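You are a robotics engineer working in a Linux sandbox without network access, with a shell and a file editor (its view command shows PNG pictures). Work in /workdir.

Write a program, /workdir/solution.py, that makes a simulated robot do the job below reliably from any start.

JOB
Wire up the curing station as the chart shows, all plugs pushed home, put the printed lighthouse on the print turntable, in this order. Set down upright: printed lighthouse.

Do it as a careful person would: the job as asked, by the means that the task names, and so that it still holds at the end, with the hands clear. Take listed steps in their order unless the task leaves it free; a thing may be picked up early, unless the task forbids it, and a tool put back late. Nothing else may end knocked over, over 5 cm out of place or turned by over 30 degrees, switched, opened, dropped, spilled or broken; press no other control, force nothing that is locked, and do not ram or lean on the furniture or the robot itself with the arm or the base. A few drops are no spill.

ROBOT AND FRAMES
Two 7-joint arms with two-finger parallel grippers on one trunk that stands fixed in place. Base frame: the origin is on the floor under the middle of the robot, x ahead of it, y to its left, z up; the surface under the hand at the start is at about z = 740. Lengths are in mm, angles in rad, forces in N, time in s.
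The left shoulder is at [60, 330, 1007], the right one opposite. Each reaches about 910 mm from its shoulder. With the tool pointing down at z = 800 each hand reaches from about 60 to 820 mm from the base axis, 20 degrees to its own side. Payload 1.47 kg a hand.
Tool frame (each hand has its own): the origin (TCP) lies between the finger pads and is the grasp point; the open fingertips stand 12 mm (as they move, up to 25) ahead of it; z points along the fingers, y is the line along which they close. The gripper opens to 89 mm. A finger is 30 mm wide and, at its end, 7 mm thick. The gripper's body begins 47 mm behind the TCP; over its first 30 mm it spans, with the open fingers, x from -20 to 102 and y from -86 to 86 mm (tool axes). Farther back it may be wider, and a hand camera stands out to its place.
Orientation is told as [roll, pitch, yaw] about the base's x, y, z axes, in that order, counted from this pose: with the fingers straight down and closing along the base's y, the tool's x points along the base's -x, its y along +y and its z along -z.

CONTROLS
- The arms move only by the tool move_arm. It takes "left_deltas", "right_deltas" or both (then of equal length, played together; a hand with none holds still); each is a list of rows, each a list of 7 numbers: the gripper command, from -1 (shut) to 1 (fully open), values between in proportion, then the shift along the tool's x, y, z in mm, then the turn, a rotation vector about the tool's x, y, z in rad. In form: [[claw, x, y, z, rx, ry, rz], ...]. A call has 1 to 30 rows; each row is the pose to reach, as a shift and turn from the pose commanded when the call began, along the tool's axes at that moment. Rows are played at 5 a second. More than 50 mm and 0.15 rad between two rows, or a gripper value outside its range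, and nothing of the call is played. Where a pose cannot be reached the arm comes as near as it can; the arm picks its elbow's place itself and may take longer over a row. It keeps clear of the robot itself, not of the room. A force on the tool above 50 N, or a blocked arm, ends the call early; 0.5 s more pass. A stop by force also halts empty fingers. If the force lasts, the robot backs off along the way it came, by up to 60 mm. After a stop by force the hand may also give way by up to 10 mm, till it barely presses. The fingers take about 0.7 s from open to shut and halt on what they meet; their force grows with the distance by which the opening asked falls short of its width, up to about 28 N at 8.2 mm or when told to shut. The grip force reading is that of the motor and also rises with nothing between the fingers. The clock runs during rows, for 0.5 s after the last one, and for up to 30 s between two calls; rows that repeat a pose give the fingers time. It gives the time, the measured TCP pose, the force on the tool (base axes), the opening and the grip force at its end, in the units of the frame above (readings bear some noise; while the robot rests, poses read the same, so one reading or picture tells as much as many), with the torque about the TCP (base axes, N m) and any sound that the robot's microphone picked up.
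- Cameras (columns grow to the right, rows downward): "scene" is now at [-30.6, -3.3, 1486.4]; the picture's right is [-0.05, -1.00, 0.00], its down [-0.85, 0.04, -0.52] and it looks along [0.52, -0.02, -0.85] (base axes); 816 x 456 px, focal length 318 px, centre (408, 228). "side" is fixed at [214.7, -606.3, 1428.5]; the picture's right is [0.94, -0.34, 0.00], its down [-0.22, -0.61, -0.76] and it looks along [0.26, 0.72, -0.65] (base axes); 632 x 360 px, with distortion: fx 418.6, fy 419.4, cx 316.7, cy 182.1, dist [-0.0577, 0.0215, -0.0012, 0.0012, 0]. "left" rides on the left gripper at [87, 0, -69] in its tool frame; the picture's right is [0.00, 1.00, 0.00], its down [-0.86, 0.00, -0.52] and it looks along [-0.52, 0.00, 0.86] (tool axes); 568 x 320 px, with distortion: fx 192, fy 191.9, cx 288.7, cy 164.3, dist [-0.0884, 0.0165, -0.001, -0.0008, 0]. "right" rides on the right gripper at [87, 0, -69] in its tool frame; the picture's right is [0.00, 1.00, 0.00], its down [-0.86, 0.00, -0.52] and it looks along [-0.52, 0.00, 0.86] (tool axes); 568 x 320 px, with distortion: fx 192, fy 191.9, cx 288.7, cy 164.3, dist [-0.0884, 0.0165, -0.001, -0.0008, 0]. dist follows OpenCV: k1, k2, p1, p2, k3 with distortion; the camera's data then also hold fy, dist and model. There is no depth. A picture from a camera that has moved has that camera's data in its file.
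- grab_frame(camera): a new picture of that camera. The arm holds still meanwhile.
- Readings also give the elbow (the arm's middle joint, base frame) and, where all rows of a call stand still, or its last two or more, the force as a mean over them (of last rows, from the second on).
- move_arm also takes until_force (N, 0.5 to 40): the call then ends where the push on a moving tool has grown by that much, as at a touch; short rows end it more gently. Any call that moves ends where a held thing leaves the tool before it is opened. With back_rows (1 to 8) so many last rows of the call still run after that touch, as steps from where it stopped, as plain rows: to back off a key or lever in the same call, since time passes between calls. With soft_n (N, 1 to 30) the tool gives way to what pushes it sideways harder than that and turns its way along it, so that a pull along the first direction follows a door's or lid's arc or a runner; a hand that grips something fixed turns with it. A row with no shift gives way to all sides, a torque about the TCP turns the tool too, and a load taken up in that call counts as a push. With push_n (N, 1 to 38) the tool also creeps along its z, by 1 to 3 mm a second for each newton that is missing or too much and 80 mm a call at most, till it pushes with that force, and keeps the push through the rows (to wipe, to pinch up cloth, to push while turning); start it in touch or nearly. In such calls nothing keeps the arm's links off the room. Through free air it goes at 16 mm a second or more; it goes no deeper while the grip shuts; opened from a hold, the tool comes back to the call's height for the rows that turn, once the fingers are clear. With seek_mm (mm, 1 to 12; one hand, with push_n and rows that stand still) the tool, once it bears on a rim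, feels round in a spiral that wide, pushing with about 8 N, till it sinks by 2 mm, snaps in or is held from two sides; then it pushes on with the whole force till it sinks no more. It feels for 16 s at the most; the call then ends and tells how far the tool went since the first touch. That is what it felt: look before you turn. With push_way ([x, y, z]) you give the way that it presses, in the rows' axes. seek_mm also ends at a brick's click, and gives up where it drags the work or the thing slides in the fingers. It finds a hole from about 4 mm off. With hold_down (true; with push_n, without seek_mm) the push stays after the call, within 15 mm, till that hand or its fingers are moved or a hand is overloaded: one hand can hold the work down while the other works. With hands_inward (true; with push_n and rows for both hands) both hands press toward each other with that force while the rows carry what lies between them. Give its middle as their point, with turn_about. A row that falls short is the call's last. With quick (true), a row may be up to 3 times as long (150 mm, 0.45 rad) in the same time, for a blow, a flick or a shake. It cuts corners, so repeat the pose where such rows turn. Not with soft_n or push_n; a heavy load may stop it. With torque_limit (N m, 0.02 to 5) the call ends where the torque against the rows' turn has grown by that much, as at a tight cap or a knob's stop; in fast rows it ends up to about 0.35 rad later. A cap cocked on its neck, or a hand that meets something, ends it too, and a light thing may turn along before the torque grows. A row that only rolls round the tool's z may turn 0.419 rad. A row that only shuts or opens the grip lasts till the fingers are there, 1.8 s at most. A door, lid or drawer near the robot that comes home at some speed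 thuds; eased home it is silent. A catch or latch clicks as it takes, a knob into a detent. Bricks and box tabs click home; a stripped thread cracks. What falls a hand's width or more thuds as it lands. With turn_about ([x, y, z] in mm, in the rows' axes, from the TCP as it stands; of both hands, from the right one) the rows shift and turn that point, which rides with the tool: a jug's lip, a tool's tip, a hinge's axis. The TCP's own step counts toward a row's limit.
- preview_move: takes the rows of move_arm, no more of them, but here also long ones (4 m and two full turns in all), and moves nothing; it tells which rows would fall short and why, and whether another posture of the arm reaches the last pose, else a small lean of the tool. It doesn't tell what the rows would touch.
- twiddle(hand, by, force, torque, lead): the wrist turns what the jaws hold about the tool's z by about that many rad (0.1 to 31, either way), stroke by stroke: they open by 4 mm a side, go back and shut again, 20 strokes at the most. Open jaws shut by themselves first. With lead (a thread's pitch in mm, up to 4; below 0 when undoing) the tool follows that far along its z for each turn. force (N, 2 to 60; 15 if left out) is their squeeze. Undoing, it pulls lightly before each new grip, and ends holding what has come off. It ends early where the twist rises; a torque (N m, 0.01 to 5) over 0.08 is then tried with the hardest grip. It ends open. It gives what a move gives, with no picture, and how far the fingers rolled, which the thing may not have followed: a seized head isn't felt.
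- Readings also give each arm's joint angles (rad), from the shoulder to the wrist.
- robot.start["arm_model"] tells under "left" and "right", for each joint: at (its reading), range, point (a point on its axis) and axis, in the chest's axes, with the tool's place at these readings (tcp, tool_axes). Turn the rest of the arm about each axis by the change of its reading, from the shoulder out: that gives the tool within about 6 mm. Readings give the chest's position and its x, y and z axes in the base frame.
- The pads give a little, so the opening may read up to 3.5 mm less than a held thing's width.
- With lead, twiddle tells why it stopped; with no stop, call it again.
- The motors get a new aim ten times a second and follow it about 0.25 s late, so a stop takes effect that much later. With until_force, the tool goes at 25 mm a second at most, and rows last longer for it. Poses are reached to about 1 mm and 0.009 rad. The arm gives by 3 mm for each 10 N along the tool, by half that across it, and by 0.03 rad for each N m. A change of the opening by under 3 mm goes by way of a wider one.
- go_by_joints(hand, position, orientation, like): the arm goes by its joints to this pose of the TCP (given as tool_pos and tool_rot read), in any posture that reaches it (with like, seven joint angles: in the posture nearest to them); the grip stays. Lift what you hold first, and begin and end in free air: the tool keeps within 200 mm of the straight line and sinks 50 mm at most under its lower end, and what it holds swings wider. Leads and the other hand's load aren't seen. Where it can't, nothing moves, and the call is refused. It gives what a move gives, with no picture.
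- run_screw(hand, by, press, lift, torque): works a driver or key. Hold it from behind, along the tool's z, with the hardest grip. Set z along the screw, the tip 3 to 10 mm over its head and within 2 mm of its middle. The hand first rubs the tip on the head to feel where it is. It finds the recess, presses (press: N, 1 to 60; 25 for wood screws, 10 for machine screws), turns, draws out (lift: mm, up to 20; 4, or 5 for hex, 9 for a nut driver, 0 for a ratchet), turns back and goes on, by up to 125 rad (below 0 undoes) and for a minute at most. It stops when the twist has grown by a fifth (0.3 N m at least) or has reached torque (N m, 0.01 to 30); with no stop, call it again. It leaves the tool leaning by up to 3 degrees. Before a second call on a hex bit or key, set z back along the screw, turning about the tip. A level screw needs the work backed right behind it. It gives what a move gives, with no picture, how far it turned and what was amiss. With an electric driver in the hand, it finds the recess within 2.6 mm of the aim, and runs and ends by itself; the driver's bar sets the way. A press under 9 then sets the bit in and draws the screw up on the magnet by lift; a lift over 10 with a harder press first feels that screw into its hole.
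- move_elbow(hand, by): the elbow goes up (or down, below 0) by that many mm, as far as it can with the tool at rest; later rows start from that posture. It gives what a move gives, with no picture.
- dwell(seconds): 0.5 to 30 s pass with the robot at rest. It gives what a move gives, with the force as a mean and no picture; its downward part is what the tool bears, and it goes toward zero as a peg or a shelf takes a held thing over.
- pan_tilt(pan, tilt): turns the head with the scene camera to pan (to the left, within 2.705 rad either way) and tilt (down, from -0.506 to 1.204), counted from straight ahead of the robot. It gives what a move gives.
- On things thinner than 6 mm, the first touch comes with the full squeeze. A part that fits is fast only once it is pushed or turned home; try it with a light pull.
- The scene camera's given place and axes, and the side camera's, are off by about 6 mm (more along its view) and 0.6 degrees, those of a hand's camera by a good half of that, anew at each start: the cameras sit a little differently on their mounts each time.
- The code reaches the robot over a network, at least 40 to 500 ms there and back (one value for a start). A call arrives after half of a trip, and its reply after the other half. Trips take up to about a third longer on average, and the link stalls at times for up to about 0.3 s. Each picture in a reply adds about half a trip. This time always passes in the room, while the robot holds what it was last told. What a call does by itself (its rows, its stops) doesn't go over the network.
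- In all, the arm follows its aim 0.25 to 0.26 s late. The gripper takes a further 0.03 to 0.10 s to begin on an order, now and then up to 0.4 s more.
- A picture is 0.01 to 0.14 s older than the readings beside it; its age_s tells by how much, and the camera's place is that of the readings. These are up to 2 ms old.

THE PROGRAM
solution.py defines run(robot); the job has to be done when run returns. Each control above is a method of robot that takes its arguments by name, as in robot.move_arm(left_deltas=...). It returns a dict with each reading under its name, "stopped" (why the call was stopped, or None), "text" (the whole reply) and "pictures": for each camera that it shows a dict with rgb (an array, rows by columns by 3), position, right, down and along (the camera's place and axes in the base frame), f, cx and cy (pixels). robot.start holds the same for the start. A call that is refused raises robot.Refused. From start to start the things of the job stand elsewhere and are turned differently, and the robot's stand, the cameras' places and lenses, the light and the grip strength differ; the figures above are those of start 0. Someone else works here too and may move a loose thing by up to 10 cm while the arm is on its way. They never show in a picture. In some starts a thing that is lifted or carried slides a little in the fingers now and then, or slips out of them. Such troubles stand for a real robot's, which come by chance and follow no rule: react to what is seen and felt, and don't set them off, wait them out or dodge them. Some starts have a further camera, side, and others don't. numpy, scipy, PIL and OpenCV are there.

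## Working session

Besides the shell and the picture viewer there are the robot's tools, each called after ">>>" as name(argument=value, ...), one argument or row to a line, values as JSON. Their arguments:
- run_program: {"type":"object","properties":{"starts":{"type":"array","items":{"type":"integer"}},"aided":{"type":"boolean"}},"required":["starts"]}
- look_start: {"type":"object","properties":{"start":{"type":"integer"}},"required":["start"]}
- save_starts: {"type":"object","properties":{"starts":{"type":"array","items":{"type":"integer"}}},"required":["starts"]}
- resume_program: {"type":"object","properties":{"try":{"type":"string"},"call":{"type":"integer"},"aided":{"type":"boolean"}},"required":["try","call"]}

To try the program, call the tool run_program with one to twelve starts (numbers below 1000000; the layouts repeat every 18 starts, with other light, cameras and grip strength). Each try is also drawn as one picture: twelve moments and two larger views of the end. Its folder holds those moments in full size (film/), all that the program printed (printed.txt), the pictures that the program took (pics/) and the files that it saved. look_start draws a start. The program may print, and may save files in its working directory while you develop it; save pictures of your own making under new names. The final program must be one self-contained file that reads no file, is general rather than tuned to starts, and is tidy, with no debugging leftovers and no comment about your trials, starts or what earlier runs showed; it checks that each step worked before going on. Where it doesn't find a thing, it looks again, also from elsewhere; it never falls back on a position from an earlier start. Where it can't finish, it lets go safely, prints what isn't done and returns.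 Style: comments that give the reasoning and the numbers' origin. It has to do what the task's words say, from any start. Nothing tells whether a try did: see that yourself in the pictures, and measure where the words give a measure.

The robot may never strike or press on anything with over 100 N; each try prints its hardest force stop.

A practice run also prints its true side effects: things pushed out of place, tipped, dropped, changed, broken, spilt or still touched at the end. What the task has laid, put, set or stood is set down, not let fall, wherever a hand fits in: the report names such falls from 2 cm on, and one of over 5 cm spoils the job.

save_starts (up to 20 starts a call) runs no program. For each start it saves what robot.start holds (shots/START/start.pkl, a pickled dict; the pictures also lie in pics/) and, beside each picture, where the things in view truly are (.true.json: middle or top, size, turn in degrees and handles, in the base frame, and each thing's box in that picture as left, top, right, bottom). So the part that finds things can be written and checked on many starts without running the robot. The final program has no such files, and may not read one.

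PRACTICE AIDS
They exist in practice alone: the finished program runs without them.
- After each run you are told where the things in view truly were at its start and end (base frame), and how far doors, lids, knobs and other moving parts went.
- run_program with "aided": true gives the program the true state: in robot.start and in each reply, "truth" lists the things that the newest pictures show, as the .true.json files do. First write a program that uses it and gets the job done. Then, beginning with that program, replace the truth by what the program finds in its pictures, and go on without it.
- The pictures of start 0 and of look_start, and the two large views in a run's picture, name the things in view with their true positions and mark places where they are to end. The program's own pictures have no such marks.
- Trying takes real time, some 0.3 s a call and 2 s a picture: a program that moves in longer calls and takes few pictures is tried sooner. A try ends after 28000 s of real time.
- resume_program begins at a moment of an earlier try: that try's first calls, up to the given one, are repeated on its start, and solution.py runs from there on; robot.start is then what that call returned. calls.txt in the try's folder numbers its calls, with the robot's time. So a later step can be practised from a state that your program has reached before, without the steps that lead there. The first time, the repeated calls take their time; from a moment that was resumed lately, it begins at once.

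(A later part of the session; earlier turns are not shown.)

```bash
cd /workdir; cat src/a_head.py src/b_view.py src/c_station.py
```

```text
"""Wire the curing station as its chart shows, then stand the lighthouse on the turntable."""
import contextlib
import functools
import itertools
from collections import Counter, namedtuple

import cv2
import numpy as np
from scipy import ndimage, sparse
from scipy.optimize import least_squares
from scipy.sparse.csgraph import dijkstra
from scipy.spatial.transform import Rotation

# ---------------------------------------------------------------- the bench and its things (mm)
# The station's boxes are screwed down in one row.  All work is planned in the station's frame:
# origin on the bench under the middle of the timer's front, x into the boxes, y along the row.
# Sizes were measured by triangulation with the hand cameras.
BENCH_Z = 740.0                                 # in the base frame; the sockets refine it
RING_Z, PIN_Z = 35.2, 35.8                      # height of a socket's ring and of a seated plug
PORT_Y = (69.0, 23.0, -23.0, -69.0)             # timer ports 1 to 4
DEVICE_Y = (290.0, 170.0, -170.0, -290.0)       # the devices' sockets
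SOCKET_Y = PORT_Y + DEVICE_Y
RING_RADIUS, HOLE_RADIUS = 11.0, 3.4
TURNTABLE = np.array([42.5, -170.0, 76.0])      # the middle of its plate, which is 64 mm across

# Hue (degrees), chroma (against the white-balanced bench) and allowed hue error of each colour.
# Red and yellow get a narrow gate because the wood of the bench's edge lies between them.
COLOURS = {'red': (2, 0.68, 14), 'yellow': (48, 0.82, 11), 'green': (132, 0.35, 30),
           'blue': (-138, 0.55, 20), 'purple': (-95, 0.30, 17)}
LEADS = ('red', 'yellow', 'green', 'blue')
HANDS = ('left', 'right')
SIDE = {'left': 1.0, 'right': -1.0}
TOOL_DOWN = np.diag([-1.0, 1.0, -1.0])          # tool axes at roll = pitch = yaw = 0
AHEAD, LEFT, UP = np.eye(3)


class Trouble(Exception):
    """A step did not work out; the caller looks again and tries anew."""


SETBACKS = (Trouble, ValueError, IndexError, cv2.error)     # a picture that makes no sense may also break a fit


def turned(rotvec):
    return Rotation.from_rotvec(rotvec).as_matrix()


def euler(roll, pitch, yaw):
    return Rotation.from_euler('xyz', [roll, pitch, yaw]).as_matrix()


def heading(yaw):
    return np.array([np.cos(yaw), np.sin(yaw), 0.0])


def wrap(angle):
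    return (angle + np.pi) % (2 * np.pi) - np.pi


def norm(vector):
    return float(np.linalg.norm(vector))


class Frame:
    """A place with three axes (the columns of a matrix)."""

    def __init__(self, place=np.zeros(3), axes=np.eye(3)):
        self.place, self.axes = np.array(place, float), axes

    def outer(self, points):
        """Points given in this frame, told in the frame that it stands in."""
        return self.place + np.asarray(points) @ self.axes.T

    def inner(self, points):
        return (np.asarray(points) - self.place) @ self.axes

    def carry(self, frame):
        return Frame(self.outer(frame.place), self.axes @ frame.axes)

    def relate(self, frame):
        return Frame(self.inner(frame.place), self.axes.T @ frame.axes)

    def nudged(self, step):
        """This frame shifted and turned (rotation vector) along its own axes."""
        return self.carry(Frame(step[:3], turned(step[3:])))

    @property
    def yaw(self):
        return float(np.arctan2(self.axes[1, 0], self.axes[0, 0]))

    @property
    def rise(self):
        """The angle by which the x axis points above level."""
        return float(np.arcsin(np.clip(self.axes[2, 0], -1, 1)))


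def level_frame(x, y, z, yaw):
    return Frame([x, y, z], euler(0.0, 0.0, yaw))


# ---------------------------------------------------------------- pictures
class View:
    """One picture with its camera, told in the station's frame."""

    def __init__(self, picture, station=Frame(), mount=np.zeros(6)):
        self.rgb = picture['rgb']
        u, _, v = np.linalg.svd(np.array([picture['right'], picture['down'], picture['along']]).T)
        self.given = Frame(picture['position'], u @ v)
        self.focal = np.array([picture['f'], picture.get('fy', picture['f'])], float)
        self.centre = np.array([picture['cx'], picture['cy']], float)
        self.dist = np.array(picture.get('dist', np.zeros(5)), float)
        self._maps = {}
        self.place_in(station, mount)

    def place_in(self, station, mount=np.zeros(6)):
        """The mount (shift, rotation vector) corrects the camera's given pose."""
        self.camera = station.relate(self.given.nudged(mount))

    def project(self, points):
        """Pixels of points; those behind or far beside the camera fall off the picture."""
        local = self.camera.inner(points)
        depth = np.maximum(local[..., 2], 1e-3)
        x, y = np.clip(local[..., 0] / depth, -3, 3), np.clip(local[..., 1] / depth, -3, 3)
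        k1, k2, p1, p2, k3 = self.dist
        r2 = x * x + y * y
        gain = 1 + r2 * (k1 + r2 * (k2 + r2 * k3))
        bent = np.stack([x * gain + 2 * p1 * x * y + p2 * (r2 + 2 * x * x),
                         y * gain + 2 * p2 * x * y + p1 * (r2 + 2 * y * y)], -1)
        return bent * self.focal + self.centre

    def scale_at(self, point):
        """Pixels per mm."""
        return self.focal[0] / max(self.camera.inner(point)[2], 20.0)

    def at_pixels(self, image, pixels, outside=0.0, how=cv2.INTER_LINEAR):
        flat = pixels.reshape(-1, pixels.shape[-2], 2).astype(np.float32)
        values = cv2.remap(image, flat, None, how, borderMode=cv2.BORDER_CONSTANT, borderValue=(outside,) * 3)
        return values.reshape(pixels.shape[:-1] + image.shape[2:])

    def at_points(self, image, points, outside=0.0, how=cv2.INTER_LINEAR):
        return self.at_pixels(image, self.project(points), outside, how)

    @property
    def balanced(self):
        """The picture scaled so that its grey parts (bench, boxes, wall) are about (1, 1, 1)."""
        if 'balanced' not in self._maps:
            rgb = self.rgb.astype(np.float32)
            pixels = rgb[::3, ::3].reshape(-1, 3)
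            pixels = pixels[pixels.max(1) > 0.5 * np.percentile(pixels.max(1), 80)]
            white = np.median(pixels, 0)
            for spread in (0.2, 0.08):
                scaled = pixels / white
                white = np.median(pixels[np.ptp(scaled, axis=1) < spread * scaled.max(1)], 0)
            self._maps['balanced'] = rgb / white
        return self._maps['balanced']

    def colour(self, name):
        """How much of each pixel has this colour: about 1 on a lit plug, 0 on grey and black."""
        if name not in self._maps:
            hue, full, gate = COLOURS[name]
            r, g, b = np.moveaxis(self.balanced, -1, 0)
            along = ((r - (g + b) / 2) + 0.866j * (g - b)) * np.exp(-1j * np.radians(hue))
            # Faint pixels have a noisy hue, so the gate has a little room of its own there.
            excess = np.abs(along.imag) - np.tan(np.radians(gate)) * along.real - 0.02
            share = np.maximum(along.real, 0) / full * np.clip(1 - excess / 0.04, 0, 1)
            self._maps[name] = share.astype(np.float32)
        return self._maps[name]

    def hidden(self, name):
        """1 where a thing of this colour would not show.

        That is behind the black fingers or another colour, and before a device's coloured ring.
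        """
        if ('hidden', name) not in self._maps:
            others = np.max([self.colour(other) for other in COLOURS if other != name], 0)
            cover = (others > 0.3) | ((self.balanced.max(2) < 0.3) & (self.colour(name) < 0.1))
            cover = (ndimage.binary_dilation(cover, np.ones((3, 3))) & (self.colour(name) < 0.5)).astype(np.float32)
            for y in DEVICE_Y:
                self.paint(cover, ring_at(y) + turned_part((0.0, RING_RADIUS + 1.5)), 1.0)
            self._maps['hidden', name] = cover
        return self._maps['hidden', name]

    def paint(self, image, points, value):
        """Fills the outline of the points' hull, and one more pixel around it."""
        if self.camera.inner(points)[:, 2].min() > 20.0:
            outline = cv2.convexHull(np.round(self.project(points)).astype(np.int32))
            cv2.fillConvexPoly(image, outline, value)
            cv2.polylines(image, [outline], True, value, 2)


def grid(origin, row_axis, rows, column_axis, columns):
    """Points origin + row * row_axis + column * column_axis, as an array of rows by columns."""
    return (np.asarray(origin, float) + np.asarray(rows)[:, None, None] * np.asarray(row_axis)
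            + np.asarray(columns)[None, :, None] * np.asarray(column_axis))


def peak_of(scores):
    """Row, column (to a fraction of a cell) and height of the highest score."""
    row, column = np.unravel_index(np.argmax(scores), scores.shape)
    place = [float(row), float(column)]
    for axis, (index, line) in enumerate(((row, scores[:, column]), (column, scores[row]))):
        if 0 < index < len(line) - 1:
            before, here, after = line[index - 1:index + 2]
            place[axis] += 0.5 * (before - after) / min(before - 2 * here + after, -1e-9)
    return place[0], place[1], float(scores[row, column])


# ---------------------------------------------------------------- the station and its chart
def ring_at(y):
    return np.array([0.0, y, RING_Z])


def find_station(view):
    """The station's frame, roughly, from its four coloured socket rings in a scene picture."""
    step = 3.0
    view.place_in(Frame())
    xs, ys = np.arange(350.0, 900.0, step), np.arange(-750.0, 750.0, step)
    points = grid((BENCH_Z + RING_Z) * UP, AHEAD, xs, LEFT, ys)
    spots = []
    for name in LEADS:
        top = view.at_points(view.colour(name), points)
        spots.append(cv2.GaussianBlur(top, None, 1.5) - 2 * cv2.GaussianBlur(top, None, 7.0))
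    spots = ndimage.maximum_filter(np.array(spots), (1, 3, 3))
    best = (0.0, None)
    for yaw in np.radians(np.arange(-12.0, 12.5, 0.5)):
        slots = np.array([np.roll(spots, (round(y * np.sin(yaw) / step), round(-y * np.cos(yaw) / step)), (1, 2))
                          for y in DEVICE_Y]).clip(0, 0.6)
        # Each slot holds a ring and each colour fills a slot; the weakest of them counts most.
        both = np.concatenate([slots.max(0), slots.max(1)])
        row, column, score = peak_of(cv2.GaussianBlur(both.min(0) + 0.2 * both.mean(0), None, 1.0))
        if score > best[0]:
            best = (score, level_frame(xs[0] + step * row, ys[0] + step * column, BENCH_Z, yaw))
    if best[0] < 0.2:
        raise Trouble('the station is not in sight')
    view.place_in(best[1])
    return best[1]


def read_chart(view):
    """The leads' colours in the order of the chart's rows, which is that of ports 1 to 4."""
    step = 2.0
    # The chart leans behind the boxes; on an upright plane near it each lead is a long level bar.
    points = grid(150.0 * AHEAD, UP, np.arange(310.0, -10.0, -step), LEFT, np.arange(-330.0, 330.0, step))
    rows = {}
    for name in LEADS:
        drawn = ndimage.maximum_filter(view.at_points(view.colour(name), points), (5, 1))
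        bar = ndimage.percentile_filter(drawn, 10, (1, 45))
        row, _, strength = peak_of(cv2.GaussianBlur(bar, None, 2.0))
        if strength < 0.2:
            raise Trouble(f'the chart\'s {name} row is not in sight')
        rows[name] = row * step
    if np.diff(sorted(rows.values())).min() < 20.0:
        raise Trouble('the chart\'s rows cannot be told apart')
    return sorted(LEADS, key=rows.get)


def ring_match(view, depth, low_y, high_y, reach):
    """Likeness to a socket (dark hole, mid-tone ring, white face) over the plane x = depth."""
    step, half = 0.5, 29
    radius = np.hypot(*np.mgrid[-half:half + 1, -half:half + 1]) * step
    pattern = np.clip(radius - HOLE_RADIUS + 0.5, 0, 1) + np.clip(radius - RING_RADIUS + 0.5, 0, 1)
    margin = reach + half * step
    zs, ys = RING_Z + np.arange(-margin, margin + step, step), np.arange(low_y - margin, high_y + margin + step, step)
    front = view.at_points(view.balanced.min(2), grid(depth * AHEAD, UP, zs, LEFT, ys), how=cv2.INTER_CUBIC)
    return cv2.matchTemplate(front, pattern.astype(np.float32), cv2.TM_CCOEFF_NORMED), zs[half:-half], ys[half:-half]


def shift_station(view, station):
    """The rough station moved so that its eight sockets fall on the rings in a hand's picture."""
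    view.place_in(station)
    shifts = np.arange(-36.0, 37.0)
    best = (0.0, None)
    for depth in shifts[::6]:
        scores, _, ys = ring_match(view, depth, min(SOCKET_Y) + shifts[0], max(SOCKET_Y) + shifts[-1], 12.0)
        line = ndimage.maximum_filter1d(np.maximum(scores.max(0) - 0.6, 0), 9)
        total = ndimage.gaussian_filter1d(sum(np.interp(shifts + y, ys, line) for y in SOCKET_Y), 2)
        if total.max() > best[0]:
            best = (total.max(), station.carry(Frame([depth, shifts[total.argmax()], 0.0])))
    if best[0] < 1.0:
        raise Trouble('the sockets are not in sight')
    return best[1]


def rings_seen(view, reach=14.0):
    """Where on the plane of the fronts each socket shows that is clear in the picture."""
    found = {}
    for y in SOCKET_Y:
        scores, zs, ys = ring_match(view, 0.0, y, y, reach)
        row, column, score = peak_of(scores)
        if score > 0.88:
            found[y] = np.array([0.0, np.interp(column, range(len(ys)), ys), np.interp(row, range(len(zs)), zs)])
    return found


def calibrate(views, station):
    """The station's frame and the camera's mount that agree with all sightings by one hand.

    A hand camera's given pose is some mm off.  Views with the hand turned and leaned differently
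    tell that error from the station's place.  Each arm gets its own frame, which takes up the
    errors of that arm.
    """
    sightings = []
    for view in views:
        view.place_in(station)
        found = rings_seen(view)
        if found:
            sightings.append((view, [ring_at(y) for y in found], view.project(list(found.values()))))
    if sum(len(rings) for _, rings, _ in sightings) < 12:
        raise Trouble('too few sockets were seen')
    spread = np.array([4.0] * 3 + [0.007] * 3)      # the stated mounting error, mm and rad

    def misses(x):
        for view in views:
            view.place_in(level_frame(*x[:4]), x[4:] * spread)
        parts = [(view.project(rings) - pixels).ravel() for view, rings, pixels in sightings]
        return np.concatenate(parts + [0.15 * x[4:]])

    start = np.concatenate([station.place, [station.yaw], np.zeros(6)])
    best = least_squares(misses, start, x_scale='jac', loss='soft_l1', f_scale=0.3).x
    if np.median(np.abs(misses(best))) > 0.4:       # px; a right match leaves about 0.1
        raise Trouble('the sightings of the sockets disagree')
    return level_frame(*best[:4]), best[4:] * spread


def ring_colours(views):
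    """Which device socket belongs to each lead: its ring has the lead's colour."""
    angles = np.linspace(0, 2 * np.pi, 16, endpoint=False)[:, None]
    points = np.array([ring_at(y) + 7.5 * (np.cos(angles) * UP + np.sin(angles) * LEFT) for y in DEVICE_Y])
    devices = {}
    for name in LEADS:
        shares = np.max([np.median(v.at_points(v.colour(name), points), 1) for v in views], 0)
        if shares.max() < 0.4:
            raise Trouble(f'no device has a {name} socket')
        devices[name] = DEVICE_Y[int(shares.argmax())]
    return devices
```

```bash
cd /workdir; cat src/d_shapes.py src/e_bench.py src/e_survey.py
```

```text
# ---------------------------------------------------------------- shapes fitted to pictures
def rounded_box(half, radius):
    """Points whose hull is a box with rounded edges."""
    ways = [way for way in itertools.product((0, 1), repeat=3) if any(way)]
    corner = np.array([np.array(half) - radius + radius * np.array(way) / norm(way) for way in ways])
    return np.concatenate([corner * signs for signs in itertools.product((-1, 1), repeat=3)])


def turned_part(*profile):
    """Points whose hull is a solid of revolution about x, from pairs of x and radius."""
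    angles = np.linspace(0, 2 * np.pi, 14, endpoint=False)
    return np.array([[x, radius * np.cos(a), radius * np.sin(a)] for x, radius in profile for a in angles])


class Shape:
    """Convex parts in a thing's own frame.  A tail is drawn, but its surroundings are not judged."""

    def __init__(self, parts, tail=()):
        self.parts, self.drawn = list(parts), list(parts) + list(tail)


# A plug's frame: origin in the middle of its body, x towards the pin.  Behind the body come the
# tapered strain relief and the cable.  The grey pin does not show against the bench.
PLUG_HALF_LENGTH, PLUG_HALF_WIDTH, PIN_TIP = 13.0, 7.0, 24.0
PLUG = Shape([rounded_box((PLUG_HALF_LENGTH, PLUG_HALF_WIDTH, PLUG_HALF_WIDTH), 2.0),
              turned_part((-13.0, 4.0), (-24.0, 2.5))], [turned_part((-24.0, 1.8), (-40.0, 1.8))])


# The lighthouse's frame: origin under its base, x up its axis.  Base, tower, gallery and roof.
TOWER_RADIUS = 16.0
TOWER = Shape([turned_part((0.0, TOWER_RADIUS), (6.0, TOWER_RADIUS)), turned_part((6.0, 12.0), (36.0, 9.5)),
               turned_part((35.0, 10.0), (39.0, 13.0), (43.0, 13.0)), turned_part((50.0, 9.0), (60.0, 0.5))])
UPRIGHT = euler(0.0, -np.pi / 2, 0.0)


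def depth_inside(view, parts, frame, pixels):
    """How many px each pixel lies inside the outline of the parts (below 0: outside)."""
    depths = []
    for part in parts:
        corners = view.project(frame.outer(part))
        corners = corners[cv2.convexHull(corners.astype(np.float32), returnPoints=False).ravel()]
        edges = np.roll(corners, -1, 0) - corners
        normals = edges[:, ::-1] * (-1, 1) / np.maximum(np.linalg.norm(edges, axis=1), 1e-9)[:, None]
        depths.append((pixels @ normals.T - (corners * normals).sum(1)).min(1))
    return np.max(depths, 0)


class Patch:
    """The pixels of a view on and around a thing, without those where it may be hidden."""

    def __init__(self, view, colour, shape, frame, margin):
        self.view, self.shape = view, shape
        self.scale = view.scale_at(frame.place)
        reach = margin * self.scale + 1.0
        corners = view.project(frame.outer(np.concatenate(shape.parts)))
        size = np.array(view.rgb.shape[1::-1])
        low = np.clip(corners.min(0) - reach, 0, size).astype(int)
        high = np.clip(corners.max(0) + reach + 1, 0, size).astype(int)
        pixels = np.mgrid[low[0]:high[0], low[1]:high[1]].reshape(2, -1).T
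        pixels = pixels[view.hidden(colour)[pixels[:, 1], pixels[:, 0]] == 0]
        self.pixels = pixels[depth_inside(view, shape.parts, frame, pixels) > -reach]
        rows, columns = self.pixels[:, 1], self.pixels[:, 0]
        amount = view.colour(colour)[rows, columns]
        purity = amount / np.maximum(view.balanced[rows, columns].max(1), 0.15)
        lit, pure = np.percentile([amount, purity], 92, axis=1) if len(amount) else (1.0, 1.0)
        # Side faces have about 0.6 of the lit faces' colour; in deep shade only its purity is left.
        self.seen = np.maximum(amount / (0.65 * np.clip(lit, 0.5, 1.1)), (purity / max(pure, 0.8) - 0.5) / 0.35).clip(0, 1)
        self.area = cv2.contourArea(cv2.convexHull(corners.astype(np.float32)))

    def drawn(self, frame):
        depth = depth_inside(self.view, self.shape.drawn, frame, self.pixels)
        return 0.5 + 0.5 * np.tanh((depth + 0.2) / 1.1)     # the lens blurs edges by about 1 px


def likeness(views, colour, shape, frame):
    """Near 1 where the shape is filled with the colour and has none around it in the worst view."""
    scores = []
    for view in views:
        patch = Patch(view, colour, shape, frame, 4.0)
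        drawn = patch.drawn(frame)
        if drawn.sum() > 0.3 * patch.area > 0:
            inside, outside = np.maximum(drawn - 0.5, 0), np.maximum(0.2 - drawn, 0)
            scores.append(inside @ patch.seen / (inside.sum() + 1e-9) - 0.7 * outside @ patch.seen / (outside.sum() + 1e-9))
    return float(min(scores, default=0.0))


def fit_shape(views, colour, shape, start, spread, margins=(6.0, 3.5)):
    """The frame near start whose outline fits the views best.

    spread tells how far it may shift (mm) and turn (rad) along its own axes; 0 holds it.
    """
    free = np.diag(np.array(spread, float))[np.array(spread) > 0]
    found = np.zeros(len(free))
    for margin in margins:
        patches = [Patch(view, colour, shape, start.nudged(found @ free), margin) for view in views]

        def misses(x):
            trial = start.nudged(x @ free)
            return np.concatenate([patch.drawn(trial) - patch.seen for patch in patches] + [0.7 * x])

        # An offset keeps the solver's steps and its first trust region from shrinking near zero.
        found = least_squares(lambda x: misses(x - 1.0), found + 1.0, diff_step=0.01, xtol=2e-3, ftol=1e-3,
                              max_nfev=20).x - 1.0
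    return start.nudged(found @ free)


# ---------------------------------------------------------------- what lies on the bench
CELL, BENCH_EDGE = 2.0, -322.0
BENCH_XS, BENCH_YS = np.arange(-380.0, 0.0, CELL), np.arange(-440.0, 440.0, CELL)


def bench_level(z):
    return grid(z * UP, AHEAD, BENCH_XS, LEFT, BENCH_YS)


def agreed(views, colours, points, without=None):
    """For each colour, how well all views that see the points agree that it is there.

    A plug's frame given as without is left out.
    """
    shares, hidden = [], []
    for view in views:
        pixels = view.project(points)
        blank = np.zeros(view.rgb.shape[:2], np.float32)
        for part in PLUG.parts if without is not None else ():
            view.paint(blank, without.outer(part), 1.0)
        shares.append([view.at_pixels(view.colour(name), pixels) for name in colours])
        hidden.append([view.at_pixels(np.maximum(view.hidden(name), blank), pixels, 1.0) for name in colours])
    shares, hidden = np.array(shares), np.array(hidden)
    return np.minimum(np.maximum(shares, hidden).min(0), (shares * (1 - hidden)).max(0))


def blobs(layers, heights, blur, count):
    """The middles of the thickest patches in maps of one colour at several heights."""
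    # One view alone cannot tell the height, so the lowest is preferred.
    scores = np.array([cv2.GaussianBlur(layer, None, blur / CELL) - 0.003 * z for layer, z in zip(layers, heights)])
    best = scores.max(0)
    rows, columns = np.nonzero((best == ndimage.maximum_filter(best, 11)) & (best > 0.2))
    peaks = sorted(zip(rows, columns), key=lambda cell: -best[cell])[:count]
    return [np.array([BENCH_XS[row], BENCH_YS[column], heights[scores[:, row, column].argmax()]])
            for row, column in peaks]


def plug_near(views, colour, place):
    """The plug that best explains a blob, and its likeness."""
    yaws = np.radians(np.arange(-180.0, 180.0, 20.0))
    rough = np.array([likeness(views, colour, PLUG, level_frame(*place, yaw)) for yaw in yaws])
    if rough.max() < 0.3:
        return None, 0.0
    # The body looks the same from both ends; after the fit the strain relief tells them apart.
    fits = [fit_shape(views, colour, PLUG, level_frame(*place, yaws[rough.argmax()] + turn), (6, 6, 3, 0, 0.1, 0.3))
            for turn in (0.0, np.pi)]
    return max(((fit, likeness(views, colour, PLUG, fit)) for fit in fits), key=lambda pair: pair[1])


def seat(y, out=0.0):
    """The frame of a plug that is this far out of home; at home its body is 1 mm off the front."""
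    return Frame([-PLUG_HALF_LENGTH - 1.0 - out, y, PIN_Z])


def room_on_bench(views):
    """For each cell of the bench, the distance to the nearest thing that is not plain grey."""
    points = bench_level(3.0)
    taken = []
    for view in views:
        odd = (np.ptp(view.balanced, axis=2) > 0.17) | (view.balanced.max(2) < 0.3)
        taken.append(view.at_points(odd.astype(np.float32), points, 1.0) > 0.3)
    return CELL * ndimage.distance_transform_edt(~np.all(taken, 0))


def stands(tower):
    return tower.rise > 1.0


def fit_tower(view, start):
    """The lighthouse's frame near start, on the same floor and standing or lying as that."""
    return fit_shape([view], 'purple', TOWER, start, (0, 10, 10, 0, 0, 0) if stands(start) else (10, 10, 0, 0, 0, 0.2), (12.0, 4.0))


def find_tower(views):
    """The lighthouse's frame: standing or lying on the bench, or standing on the turntable; else None."""
    heights = (15.0, 28.0)
    layers = [agreed(views, ['purple'], bench_level(z))[0] for z in heights]
    fits = []
    for x, y, z in [place * [1, 1, 0] for place in blobs(layers, heights, 7.0, 2)] + [TURNTABLE]:
        fits.append(fit_shape(views, 'purple', TOWER, Frame([x, y, z], UPRIGHT), (0, 15, 15, 0, 0, 0), (14, 8, 4)))
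        if z > 0 or likeness(views, 'purple', TOWER, fits[-1]) > 0.82:
            break
        # Lying, it rests on the rims of its base and its gallery.
        lying = [level_frame(x, y, 14.5, yaw).nudged([-24.0, 0, 0, 0, 0.07, 0]) for yaw in np.arange(0, 6.2, 0.52)]
        lying.sort(key=lambda frame: -likeness(views, 'purple', TOWER, frame))
        fits += [fit_shape(views, 'purple', TOWER, raised(frame, 1.5), (12, 12, 0, 0, 0, 0.3), (10, 4)) for frame in lying[:3]]
    # What seems to be inside the boxes is something on the line of sight to there.
    fits = [fit for fit in fits if fit.place[0] < -10.0 or norm(fit.place - TURNTABLE) < 30.0]
    scores = [likeness(views, 'purple', TOWER, fit) for fit in fits]
    dbg('   tower', [(fit, round(score, 2)) for fit, score in zip(fits, scores)])  #dbg
    return fits[np.argmax(scores)] if max(scores, default=0.0) > 0.62 else None


# ---------------------------------------------------------------- how the leads lie
# A lead's course runs from the nose of one plug to that of the other, in equal links.
LEAD_LENGTH, LINKS, CABLE_RADIUS = 458.0, 36, 1.8
PLUG_TAIL = 24.0            # from a plug's middle to the end of its strain relief
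CABLE_LENGTH = LEAD_LENGTH - 2 * (PLUG_HALF_LENGTH + PLUG_TAIL)


def crossings(first, second):
    """Where two courses (complex x + iy) cross as seen from above: rows of how many links along each it is."""
    apart = second - first[:, None]
    # How far to the left of each link of the one course each point of the other lies.
    of_first = ((first[1:] - first[:-1]).conj()[:, None] * apart[:-1]).imag
    of_second = ((second[:-1] - second[1:]).conj() * apart[:, :-1]).imag
    i, j = np.nonzero((of_first[:, :-1] * of_first[:, 1:] < 0) & (of_second[:-1] * of_second[1:] < 0))
    return np.stack([i + of_second[i, j] / (of_second[i, j] - of_second[i + 1, j]),
                     j + of_first[i, j] / (of_first[i, j] - of_first[i, j + 1])], -1)


def flat(points):
    """Places on the bench as complex numbers."""
    return points[..., 0] + 1j * points[..., 1]


def along(points, links):
    """The points of a course so many links from its start."""
    return np.stack([np.interp(links, range(len(points)), column) for column in points.T], -1)


def evenly(points, count):
    lengths = np.concatenate([[0.0], np.cumsum(np.linalg.norm(np.diff(points, axis=0), axis=1))])
    return along(points, np.interp(np.linspace(0, lengths[-1], count), lengths, range(len(points))))


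def cheapest_way(costs, start, end):
    """The cost and the cells (rows, columns) of the cheapest way across a map of costs."""
    cells = np.arange(costs.size).reshape(costs.shape)
    pairs = ((cells[1:], cells[:-1], 1.0), (cells[:, 1:], cells[:, :-1], 1.0),
             (cells[1:, 1:], cells[:-1, :-1], 1.41), (cells[1:, :-1], cells[:-1, 1:], 1.41))
    here, there = (np.concatenate([pair[k].ravel() for pair in pairs]) for k in (0, 1))
    lengths = np.concatenate([np.full(pair[0].size, pair[2]) for pair in pairs])
    graph = sparse.csr_matrix((lengths * (costs.flat[here] + costs.flat[there]), (here, there)), (costs.size,) * 2)
    totals, before = dijkstra(graph, False, cells[end], return_predecessors=True)
    way = [cells[start]]
    while way[-1] != cells[end]:
        way.append(before[way[-1]])
    return totals[cells[start]], np.unravel_index(way, costs.shape)


def along_sight(view, points, z):
    """The points moved along the view's lines of sight to the height z."""
    eye = view.camera.place
    return eye + (points - eye) * (z - eye[2]) / (points[..., 2:] - eye[2])


def turns(course):
    """The angles between the links of a course."""
    steps = np.diff(flat(course))
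    return np.angle(steps[1:] / steps[:-1])


def distance_to(cells, shape):
    free = np.ones(shape, bool)
    free[cells] = False
    return CELL * ndimage.distance_transform_edt(free)


def spare(line):
    """How much of a cable a line from tail to tail leaves unexplained."""
    return CABLE_LENGTH - np.abs(np.diff(flat(evenly(line, 30)))).sum()


def with_loop(way, costs, shown, ground):
    """A way that is far too short for a cable has cut off a loop, which is put back in here."""
    apart = distance_to(way, costs.shape)
    left_out = apart * shown * (apart < spare(ground[way]) / 2)
    if spare(ground[way]) < 70.0 or left_out.max() < 20.0:
        return ground[way]
    apex = np.unravel_index(left_out.argmax(), costs.shape)
    first, last = np.transpose(way)[[0, -1]]
    _, out = cheapest_way(costs, tuple(first), apex)
    used = (distance_to(out, costs.shape) < 5.0) & (apart > 10.0) & (distance_to(apex, costs.shape) > 10.0)
    cells = tuple(np.hstack([out, cheapest_way(costs + 3.0 * used, apex, tuple(last))[1]]))
    # The loop may run either way round; the cable takes the smoother one.
    line, loop = ground[cells], np.nonzero(apart[cells] > 3.0)[0]
    other = np.concatenate([line[:loop[0]], line[loop[0]:loop[-1]][::-1], line[loop[-1]:]])
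    line = min(line, other, key=lambda line: np.sum(turns(evenly(line, 30)) ** 2))
    return min(ground[way], line, key=lambda line: abs(spare(line)))


def line_in(view, colour, plugs, tails):
    """The way from tail to tail that leaves the colour the least in one view, and its cost."""
    ground = bench_level(CABLE_RADIUS) + 20.0 * AHEAD       # raised things show farther off
    shown = view.at_points(view.colour(colour), ground).clip(0, 1)
    covered, unseen = (view.at_points(gain * view.hidden(colour), ground, 1.0) for gain in (1, 0))
    # A gap is likeliest out of the picture or over the bench's edge, then behind something else.
    gaps = np.where((unseen > 0.5) | (ground[..., 0] < BENCH_EDGE), 0.3, 3.0 - 2.0 * covered)
    ends = [np.unravel_index(np.linalg.norm(ground - end, axis=2).argmin(), shown.shape)
            for end in along_sight(view, tails, CABLE_RADIUS)]
    costs = 0.05 * (1.1 - shown) + gaps * np.clip((0.3 - shown) / 0.2, 0, 1)
    cost, way = cheapest_way(costs, *ends)
    cable = (shown > 0.35) & (covered < 0.5) & (ground[..., 0] > BENCH_EDGE + 10.0)
    for plug in plugs:
        cable &= np.linalg.norm(ground - along_sight(view, plug.place, CABLE_RADIUS), axis=2) > PLUG_TAIL + 8.0
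    line = with_loop(way, costs, cable, ground)
    return cost + 0.05 * max(spare(line) - 40.0, 0.0), line


class Survey:
    """What two or more views show of the leads: plugs, courses, and which lies over which."""
    HEIGHTS = (7.0, 13.0, 20.0, 28.0, 36.0, 46.0)

    def __init__(self, views, sockets):
        self.views, self.sockets = views, sockets
        self.filled = {y for colour in LEADS for y in sockets[colour]
                       if max(likeness(views, colour, PLUG, seat(y, out)) for out in (0.0, 4.0)) > 0.55}
        layers = np.array([agreed(views, LEADS, bench_level(z)) for z in self.HEIGHTS]).swapaxes(0, 1)
        self.plugs, self.courses = {}, {}       # both from the end that belongs in the left socket
        for colour, layer in zip(LEADS, layers):
            loose = self.loose_plugs(colour, layer)
            plugs = [seat(y) if y in self.filled else loose.pop() if loose else None for y in sockets[colour]]
            if None in plugs:
                continue
            course = self.trace(colour, plugs)
            # A lead is bent to a U.  It is not twisted if the plug on the U's left goes to the left socket.
            if self.filled.isdisjoint(sockets[colour]) and turns(course).sum() < 0:
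                plugs, course = plugs[::-1], course[::-1]
            self.plugs[colour], self.courses[colour] = plugs, course
        self.below = {}         # for each two leads, the links at which the first passes under the second
        for a, b in itertools.combinations(self.courses, 2):
            met, top = self.first_on_top(a, b)
            self.below[a, b], self.below[b, a] = met[~top, 0], met[top, 1]

    def covered_at(self, colour):
        """The links at which a lead passes under others."""
        return np.concatenate([[]] + [links for (lower, _), links in self.below.items() if lower == colour])

    def loose_plugs(self, colour, layers):
        seated = [seat(y).place for y in self.sockets[colour] if y in self.filled]
        wanted, found = 2 - len(seated), []

        def is_new(place, known):
            # Where one view is blocked, a plug seems to be anywhere on the other's line of sight to it.
            return all(norm(place - other) > 12.0 and norm(along_sight(view, place, other[2]) - other) > 7.0
                       for view in self.views for other in known)

        for place in blobs(layers, self.HEIGHTS, 4.0, 7):
            if sum(score > 0.8 for score, _ in found) >= wanted:
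                break
            known = seated + [plug.place for _, plug in found]
            if is_new(place, known):
                plug, score = plug_near(self.views, colour, place)
                if score > 0.55 and is_new(plug.place, known):
                    found.append((score, plug))
        for score, plug in found: dbg('  ', colour, plug, round(score, 2))  #dbg
        return [plug for _, plug in sorted(found, key=lambda pair: -pair[0])[:wanted]]

    def trace(self, colour, plugs):
        """A lead's course.  The view that shows most of it gives its line, the others its height."""
        tails = np.array([plug.outer([-PLUG_TAIL - 4.0, 0.0, 0.0]) for plug in plugs])
        _, line, view = min(((*line_in(view, colour, plugs, tails), view) for view in self.views), key=lambda found: found[0])
        line = evenly(ndimage.gaussian_filter1d(line, 1.5, 0, mode='nearest'), 2 + len(line) // 2)
        heights = np.arange(CABLE_RADIUS, 48.0, 1.5)
        points = along_sight(view, line[:, None], heights[:, None])
        misses = [1 - np.maximum(other.at_points(other.colour(colour), points) / 0.8,
                                 0.7 * other.at_points(other.hidden(colour), points, 1.0)).clip(0, 1)
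                  for other in self.views if other is not view]
        ends = [(row, np.abs(heights - tail[2]).argmin()) for row, tail in zip((0, len(line) - 1), tails)]
        # Where the views cannot tell the height, the cable is taken to sink to the bench.
        _, cells = cheapest_way(np.mean(misses, 0) + 0.5 + 0.006 * heights, *ends)
        cable = ndimage.gaussian_filter1d(points[cells], 1.0, 0, mode='nearest')
        noses = [plug.outer([[PLUG_HALF_LENGTH, 0.0, 0.0], [-PLUG_TAIL, 0.0, 0.0]]) for plug in plugs]
        return evenly(np.concatenate([noses[0], cable, noses[1][::-1]]), LINKS + 1)

    def broken(self, colour, link, reach, other):
        """How clearly the views show the other colour breaking this lead's line near a link."""
        points = along(self.courses[colour], np.clip(link + np.linspace(-reach, reach, 25), 0, LINKS))
        side = np.cross(UP, np.gradient(points, axis=0))
        side /= np.linalg.norm(side, axis=1, keepdims=True) + 1e-9
        strip = points[:, None] + np.arange(-3.5, 3.6, 0.7)[:, None] * side[:, None]
        total = weights = 1e-9
        for view in self.views:
            own, foreign = (view.at_points(view.colour(name), strip).max(1) for name in (colour, other))
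            weight = view.scale_at(points[12]) ** 2 * min(own.max(), foreign.max(), 0.5)
            total += weight * np.max((1 - own / (own.max() + 1e-9)) * np.clip(foreign / 0.3, 0, 1))
            weights += weight
        return total / weights

    def first_on_top(self, first, second):
        """The crossings of two leads, and for each whether the first lead is the upper one."""
        met = crossings(flat(self.courses[first]), flat(self.courses[second]))
        tops = []
        for s, t in met:
            # The stretch that is judged ends halfway to the next crossing of the same two.
            reach = np.clip(0.5 * np.abs(met[met[:, 0] != s, 0] - s).min(initial=9.0), 0.8, 1.6)
            higher = along(self.courses[first], s)[2] - along(self.courses[second], t)[2]
            score = self.broken(second, t, reach, first) - self.broken(first, s, reach, second) + (higher / 10.0) ** 3
            dbg('      cross', first, second, along(self.courses[first], s).round(), round(higher, 1), round(score, 2))  #dbg
            tops.append(score > 0)
        return met, np.array(tops, bool)
```

```bash
cd /workdir; cat src/f_grasp.py src/h_plan.py; cat build.py
```

```text
# ---------------------------------------------------------------- planning a grasp
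# A grip frame has its origin at the TCP; unturned, the fingers point down, close along y, and the
# hand camera is behind (-x).  The narrowly opened fingertips end this far below the TCP.
FINGER_LENGTH, FINGER_HALF_WIDTH, FINGER_THICKNESS = 24.7, 15.0, 7.0
TIPS_BEHIND = 5.0           # of a plug's middle, so that its nose stands 3 mm out of the fingers
DEEP, SHALLOW = 1.4, 4.8    # fingertips over the bench; the second clears a 3.6 mm cable
PLUG_OPENING = 24.0
# The hand bulges 46 mm forward above the fingers, so it leans back while it plugs in: a little to
# miss the fan, which stands 25 mm behind the fronts, and more for the lamp's panel, flush with them.
LEAN, LAMP_LEAN, LAMP_Y = 0.12, 0.35, DEVICE_Y[3]

# The fingers come down at the entry and close at the grip; covered: a cable lies over the nose.
Grasp = namedtuple('Grasp', 'cost opening entry grip covered')


def lean_at(y):
    return LAMP_LEAN if y == LAMP_Y else LEAN


def grip_frame(place, yaw=0.0, lean=0.0):
    """With lean the fingertips point forward, away from the camera."""
    return Frame(place, euler(0.0, -lean, yaw))


def shifted(frame, by):
    return Frame(frame.place + by, frame.axes)


def raised(frame, by):
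    return shifted(frame, by * UP)


def at_height(frame, z):
    return raised(frame, z - frame.place[2])


def tip_drop(lean):
    """How far the fingers' lowest corner lies under the TCP."""
    return FINGER_LENGTH * np.cos(lean) + FINGER_HALF_WIDTH * abs(np.sin(lean))


def plug_grip(plug, lean):
    """The grip that takes in nearly the whole height of a plug's body."""
    return plug.carry(grip_frame([-TIPS_BEHIND - FINGER_LENGTH * np.sin(lean), 0.0,
                                  DEEP - PLUG_HALF_WIDTH + tip_drop(lean)], 0.0, lean))


def grip_for(target, held):
    """The grip frame that brings a thing, held as given, to the target frame."""
    return target.carry(held.relate(Frame()))


def clears_station(grip):
    """Whether fingers, knuckles, body and camera stay off the boxes and what stands on them."""
    points = [[x, side * y, z] for side in (-1, 1) for x, y, z in (
        (15, 21, -25), (-15, 21, -25), (18, 36, 20), (-18, 36, 20), (20, 55, 47), (-20, 55, 47),
        (25, 65, 77), (-25, 65, 77), (46, 15, 85), (40, 45, 110), (-102, 45, 47), (-110, 45, 80))]
    x, y, z = grip.outer(points).T
    # The boxes are 70 high, knob and plates 82, fan and lamp 165.
    boxes = (np.abs(y) < 350) & ((x > -2) & (z < 72) | (x > 12) & (z < 84))
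    tall = (x > 22) & (np.abs(y - 170) < 55) | (x > 0) & (np.abs(y + 315) < 40)
    return not np.any(boxes | tall & (z < 165))


class Surroundings:
    """What lies round a plug, mapped along and across it: flat on the bench, and raised."""
    STEP = 1.5
    ALONG, ACROSS = np.arange(-90.0, 90.1, STEP), np.arange(-30.0, 30.1, STEP)

    def __init__(self, views, colour, plug):
        self.plug = plug
        ground = level_frame(*plug.place[:2], max(plug.place[2] - PLUG_HALF_WIDTH, 0.0), plug.yaw)
        layers = np.array([agreed(views, COLOURS, ground.outer(grid(z * UP, AHEAD, self.ALONG, LEFT, self.ACROSS)), plug)
                           for z in np.arange(2.0, 45.0, 3.0)])
        foreign = np.delete(layers[4:], list(COLOURS).index(colour), 1)     # higher than the plug itself
        self.low, self.high, self.foreign = (ndimage.uniform_filter(part.max((0, 1)), 2)
                                             for part in (layers[:2], layers[2:], foreign))

    def grasp(self, lean, backwards=False):
        """The best way for the fingers to get round the plug.

        They come down where nothing raised lies under them and slide along the plug, which pushes a
        cable that lies over it out of the way.  They pass over cables that are flat on the bench.
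        """
        way = -1 if backwards else 1
        low, high = self.low[::way, ::way], self.high[::way, ::way]
        # A cable that runs between the fingers would be lifted with the plug.
        between = self.foreign[::way, np.abs(self.ACROSS) < 10].max(1)
        covered = high[(self.ALONG > 0) & (self.ALONG < 30)][:, np.abs(self.ACROSS) < 14].max() > 0.3
        # The footprint of a fingertip, with 1 to 2 mm to spare all round.
        size = round((2 * FINGER_HALF_WIDTH + 4) / self.STEP), round((FINGER_THICKNESS + 1) / self.STEP)
        low, high = ndimage.maximum_filter(low, size), ndimage.maximum_filter(high, size)
        high = np.maximum(high, ndimage.uniform_filter1d(between, size[0] // 2)[:, None])
        tilt = way * np.clip(self.plug.rise, -0.2, 0.2)
        grip = plug_grip(Frame(self.plug.place, euler(0.0, -tilt, self.plug.yaw + np.pi * backwards)), lean)

        def under_fingers(layer, slide, aside, opening):
            across = aside + np.array([-0.5, 0.5]) * (opening + FINGER_THICKNESS)
            return float(layer[np.searchsorted(self.ALONG + self.STEP / 2, slide - TIPS_BEHIND),
                               np.searchsorted(self.ACROSS + self.STEP / 2, across)].max())

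        def frame_at(slide, aside, tips):
            frame = shifted(grip, euler(0.0, 0.0, grip.yaw) @ [slide, aside, 0.0])
            return at_height(frame, max(grip.place[2], tips + tip_drop(grip.rise)))

        best = Grasp(np.inf, PLUG_OPENING, grip, grip, covered)
        for slide in np.arange(-60.0, 55.0, 3.0):
            end = np.clip(slide, -6.0, 0.0)
            if not (clears_station(frame_at(slide, 0.0, DEEP)) and clears_station(frame_at(end, 0.0, DEEP))):
                continue
            for opening, aside in ((PLUG_OPENING, 0.0), (20.0, 0.0), (PLUG_OPENING, -2.5), (PLUG_OPENING, 2.5)):
                blocked = np.clip(under_fingers(high, slide, aside, opening) - 0.2, 0, 0.3) / 0.3
                flat = slide == end and max(under_fingers(low, slide, aside, opening), blocked) < 0.25
                tips = DEEP if flat else SHALLOW
                # Steeply leaning fingers that are also shallow would hold little more than an edge.
                cost = (4.0 * blocked + abs(slide) / 60 + 0.6 * (slide != end) + 0.1 * (aside != 0 or opening < PLUG_OPENING)
                        + 1.5 * (lean > LEAN and not flat))
                if cost < best.cost:
                    best = Grasp(cost, opening, frame_at(slide, aside, tips), frame_at(end, 0.0, tips),
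                                 covered or (slide < end and blocked < 0.3))
        return best


# ---------------------------------------------------------------- planning the order of moves
# A plug that is merely carried hooks its lead into any that lies on top of it, so such a lead is
# lifted right off the bench, which draws its other plug out.  Finished leads hang over the places
# where the others lie, so some plugs are first laid farther back.  Costs are counted in moves.
Plug = namedtuple('Plug', 'place yaw seated')       # the place is complex, as seen from above
# End 0 belongs in the left socket.  A lifted lead's other plug is let down at the landing, else that is None.
Move = namedtuple('Move', 'colour end goal landing')
Tangle = namedtuple('Tangle', 'lays covers')        # covers[a, b]: how often lead a passes under lead b

# The cable as an elastic rod, fitted to measured courses.  At rest it has two straight legs and turns
# by half a circle over its middle 9 links; two joints at each end lie within the plug.
REST_TURN = np.pi * np.clip((np.arange(LINKS) - 13) / 9, 0, 1)
JOINTS = np.diff(np.eye(LINKS), axis=0)
STIFFNESS = JOINTS.T @ np.diag([50.0] * 2 + [1.0] * (LINKS - 5) + [50.0] * 2) @ JOINTS + np.diag([1e3] + [0] * (LINKS - 1))
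FRICTION = 5e-4             # on a loose plug's three points, as against a joint's stiffness
LINKS_BEFORE = np.tri(LINKS + 1, LINKS, -1)
GIRTH = np.array([PLUG_HALF_WIDTH] * 3 + [CABLE_RADIUS] * (LINKS - 5) + [PLUG_HALF_WIDTH] * 3)


def ramp(value, low, high):
    """0 at low and 1 at high, in proportion between them."""
    return min(max((value - low) / (high - low), 0.0), 1.0)


def crowding(course, place, part=slice(None)):
    """What a lead near a plug adds to the cost of taking it: the fingers need 20 mm, and courses are foretold to 20."""
    return 6.0 * ramp((np.abs(course - place) - GIRTH)[part].min(), 52.0, 8.0) ** 2


def strain(end, place, other):
    """The cost of two plugs of one lead lying crossed, or so far apart that one drags the other."""
    return 3.0 * ramp((1 - 2 * end) * (place - other).imag, 55.0, -60.0) + 10.0 * ramp(abs(place - other), 260.0, 400.0) ** 1.5


def inward(hand, yaw):
    """The cost of a turn of the wrist: it turns little inward, and the long way round twists the lead."""
    return 3.0 * ramp(-SIDE[hand] * yaw, 0.6, 1.6)


def splayed(end, place, other):
    """A plug on the bench as its cable wants it: square to the line to the other plug, and turned outward."""
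    way = 1 - 2 * end
    return Plug(place, np.angle(-1j * way * (place - other)) + way * 0.6 * ramp(abs(place - other), 65.0, 250.0), False)


class Lay:
    """One lead, as seen or as foretold."""

    def __init__(self, plugs, course):
        self.plugs, self.course = plugs, course
        self.loose = [end for end in (0, 1) if not plugs[end].seated]
        # A plug is also hard to take beside its own cable, or askew just before the boxes.
        self.awkward = [crowding(course, plug.place, part) + 3.0 * ramp(plug.place.real + 30.0 * abs(plug.yaw), -45.0, -15.0)
                        for plug, part in zip(plugs, (slice(9, None), slice(-9)))]


@functools.lru_cache(20000)
def foretold(end, goal, other):
    """How a lead lies once one plug is at its goal: it bends as little as the hold on the other plug allows."""
    way, nose = 1 - 2 * end, goal.place + PLUG_HALF_LENGTH * np.exp(1j * goal.yaw)
    anchors = other.place + PLUG_HALF_LENGTH * np.exp(1j * other.yaw) * np.arange(-1, 2)
    rest = headings = goal.yaw + np.pi + way * REST_TURN
    for _ in range(7):
        links = LEAD_LENGTH / LINKS * np.exp(1j * headings)
        slip, levers = nose + LINKS_BEFORE[-3:] @ links - anchors, LINKS_BEFORE[-3:] * 1j * links
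        pulls = levers.conj().T * (1.0 if other.seated else FRICTION) / np.hypot(np.abs(slip), 14.0)
        step = np.linalg.solve(STIFFNESS + (pulls @ levers).real, STIFFNESS @ (rest - headings) - (pulls @ slip).real)
        headings = headings + step * min(1.0, 0.7 / (np.abs(step).max() + 1e-9))
    course = nose + LINKS_BEFORE @ (LEAD_LENGTH / LINKS * np.exp(1j * headings))
    return Lay((goal, other if other.seated else Plug(course[-2], wrap(headings[-1]), False))[::way], course[::way])


@functools.lru_cache(200000)
def meeting(lay, other):
    """How often two leads cross, and how the other crowds each plug of the first."""
    return len(crossings(lay.course, other.course)), *(crowding(other.course, plug.place) for plug in lay.plugs)


class Planner:
    """Finds moves that hook no leads together and leave no plug buried, by looking a few moves ahead."""
    DEPTH, WIDTH = 3, 8
    LIFT = 0.8              # a lifted lead lands less exactly than a carried plug
    SNAG = 0.8              # for each lead that it may take along on its way out
    HOOK = 5.0              # for each lead that a carried plug's cable passes under
    SPOTS = [complex(x, y) for x in (-75, -120, -165, -205, -235) for y in range(-300, 301, 30)]

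    def __init__(self, survey, shoulders, shifts):
        self.shoulders, self.shifts = shoulders, shifts
        lays, self.goals = {}, {}
        for colour, course in survey.courses.items():
            sockets = survey.sockets[colour]
            lays[colour] = Lay(tuple(Plug(flat(plug.place), plug.yaw, y in survey.filled)
                                     for plug, y in zip(survey.plugs[colour], sockets)), flat(course))
            self.goals[colour] = foretold(0, *(Plug(flat(seat(y).place), 0.0, True) for y in sockets))
        self.start = Tangle(lays, {pair: len(links) for pair, links in survey.below.items()})
        self.handling = functools.lru_cache(None)(self.handling)

    # ------------------------------------------------------------ what a tangle will cost
    def handling(self, plug, goal):
        """The cost of a move for the better arm; each reaches about 725 mm from its shoulder."""
        return 1.0 + min(3.0 * ramp(max(abs(plug.place - at), abs(goal.place - at)), 700.0, 800.0)
                         + max(inward(hand, plug.yaw), inward(hand, goal.yaw)) for hand, at in self.shoulders.items())

    def finishing(self, tangle, colour, done):
        """What it will cost to plug in one lead after those that are done."""
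        lay, goal = tangle.lays[colour], self.goals[colour]
        others = [(name, self.goals[name] if name in done else other) for name, other in tangle.lays.items() if name != colour]
        covers = sum(meeting(lay, other)[0] if name in done else tangle.covers[colour, name] for name, other in others)
        costs = [self.handling(lay.plugs[end], goal.plugs[end]) + lay.awkward[end]
                 + sum(meeting(lay, other)[1 + end] for _, other in others) for end in lay.loose]
        carried = sum(costs) + self.HOOK * covers
        if len(costs) == 1:
            return carried
        carried += min(strain(end, goal.plugs[end].place, lay.plugs[1 - end].place) for end in lay.loose)
        return min(carried, min(costs) + 1.5 + self.LIFT + self.SNAG * covers)

    def outlook(self, tangle):
        """The cost of the rest, if the leads are plugged in one after the other in the best order."""
        unfinished = frozenset(colour for colour, lay in tangle.lays.items() if lay.loose)

        @functools.lru_cache(None)
        def rest(done):
            return min((self.finishing(tangle, colour, done) + rest(done | {colour}) for colour in unfinished - done), default=0.0)

        return rest(frozenset())

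    # ------------------------------------------------------------ the moves
    def moves(self, lay, colour, end):
        socket, other = self.goals[colour].plugs[end], lay.plugs[1 - end].place
        yield Move(colour, end, socket, None)
        for spot in self.SPOTS:
            if strain(end, spot, other) < 0.8 and abs(spot - lay.plugs[end].place) > 30.0:
                yield Move(colour, end, splayed(end, spot, other), None)
            if len(lay.loose) == 2 and spot.real < -100.0:      # a dangling plug is kept well off the boxes
                if strain(end, socket.place, spot) < 0.8:
                    yield Move(colour, end, socket, splayed(1 - end, spot, socket.place))
                beside = spot + 100j * (1 - 2 * end)
                yield Move(colour, end, splayed(end, beside, spot), splayed(1 - end, spot, beside))

    def after(self, tangle, move):
        """The cost of a move, but for that of the grasp, and the tangle that it leaves."""
        colour, end, goal, landing = move
        old, covers = tangle.lays[colour], dict(tangle.covers)
        partner = landing or old.plugs[1 - end]
        new = foretold(end, goal, partner)
        cost = self.handling(old.plugs[end], goal) + strain(end, goal.place, partner.place) + self.LIFT * bool(landing)
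        # Things stand beside the leads' part of the bench, and what hangs over its edge cannot be seen.
        cost += 3.0 * ramp(np.abs(new.course.imag).max(), 310.0, 360.0) + ramp(new.course.real.min(), -310.0, -550.0)
        # Let down far behind the other plug, a cable may topple the wrong way and form a loop.
        cost += 2.0 * ramp((partner.place - goal.place).real, 70.0, 220.0)
        # A lead that has been shifted about before has evidently gained less from it than was foretold.
        cost += 0.0 if goal.seated else 0.1 + 0.4 * self.shifts[colour]
        for name, other in tangle.lays.items():
            if name != colour:
                cost += 0.4 * sum(meeting(new, other)[1 + loose] for loose in new.loose)
                cost += (self.SNAG if landing else self.HOOK) * covers[colour, name]
                covers[name, colour] = meeting(new, other)[0]
                covers[colour, name] *= not landing
        return cost, Tangle({**tangle.lays, colour: new}, covers)

    @staticmethod
    def grasp_cost(tangle, move):
        lay = tangle.lays[move.colour]
        return lay.awkward[move.end] + sum(meeting(lay, other)[1 + move.end] for other in tangle.lays.values() if other is not lay)

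    def spot_instead(self, move):
        """Where on the bench to lay a plug that has not gone into its socket."""
        _, tangle = self.after(self.start, move)
        outcomes = {other.goal: self.after(tangle, other) for other in self.moves(tangle.lays[move.colour], *move[:2])}
        costs = {goal: cost + self.outlook(after) + abs(goal.place - move.goal.place) / 200
                 for goal, (cost, after) in outcomes.items() if not goal.seated}
        return min(costs, key=costs.get, default=Plug(move.goal.place - 90.0, 0.0, False))

    def plan(self, first_cost):
        """The best series of moves; first_cost tells what the grasp for a first move costs."""
        beam = [(0.0, 0.0, (), self.start)]
        for _ in range(self.DEPTH):
            best = {}
            for total, spent, moves, tangle in beam:
                options = [move for colour, lay in tangle.lays.items() for end in lay.loose for move in self.moves(lay, colour, end)]
                if not options:
                    best[moves] = (total, spent, moves, tangle)
                for move in options:
                    cost, after = self.after(tangle, move)
                    cost += spent + (self.grasp_cost(tangle, move) if moves else first_cost(move))
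                    rest = self.outlook(after)
                    cost += 0.05 * rest         # the worst is not to be put off
                    # Plans that differ only in their spots or their order would crowd out all others.
                    kind = tuple(sorted((*step[:2], step.goal.seated) for step in moves + (move,)))
                    if cost + rest < best.get(kind, (np.inf,))[0]:
                        best[kind] = (cost + rest, cost, moves + (move,), after)
            beam = sorted(best.values(), key=lambda plan: plan[0])[:self.WIDTH]
        dbg_plan(beam)  #dbg
        return beam[0][2] if beam else ()


import glob,sys,re
src=''.join(open(f).read() for f in sorted(glob.glob('/workdir/src/*.py')))
if len(sys.argv)>2: src+=open(sys.argv[2]).read()
if sys.argv[1]=='dev': src+=open('/workdir/devtail.py').read()
else: src=''.join(l for l in src.splitlines(True) if not l.rstrip().endswith('#dbg'))
compile(src,'solution.py','exec')
open('/workdir/solution.py','w').write(src); print(len(src.splitlines()),'lines')
```

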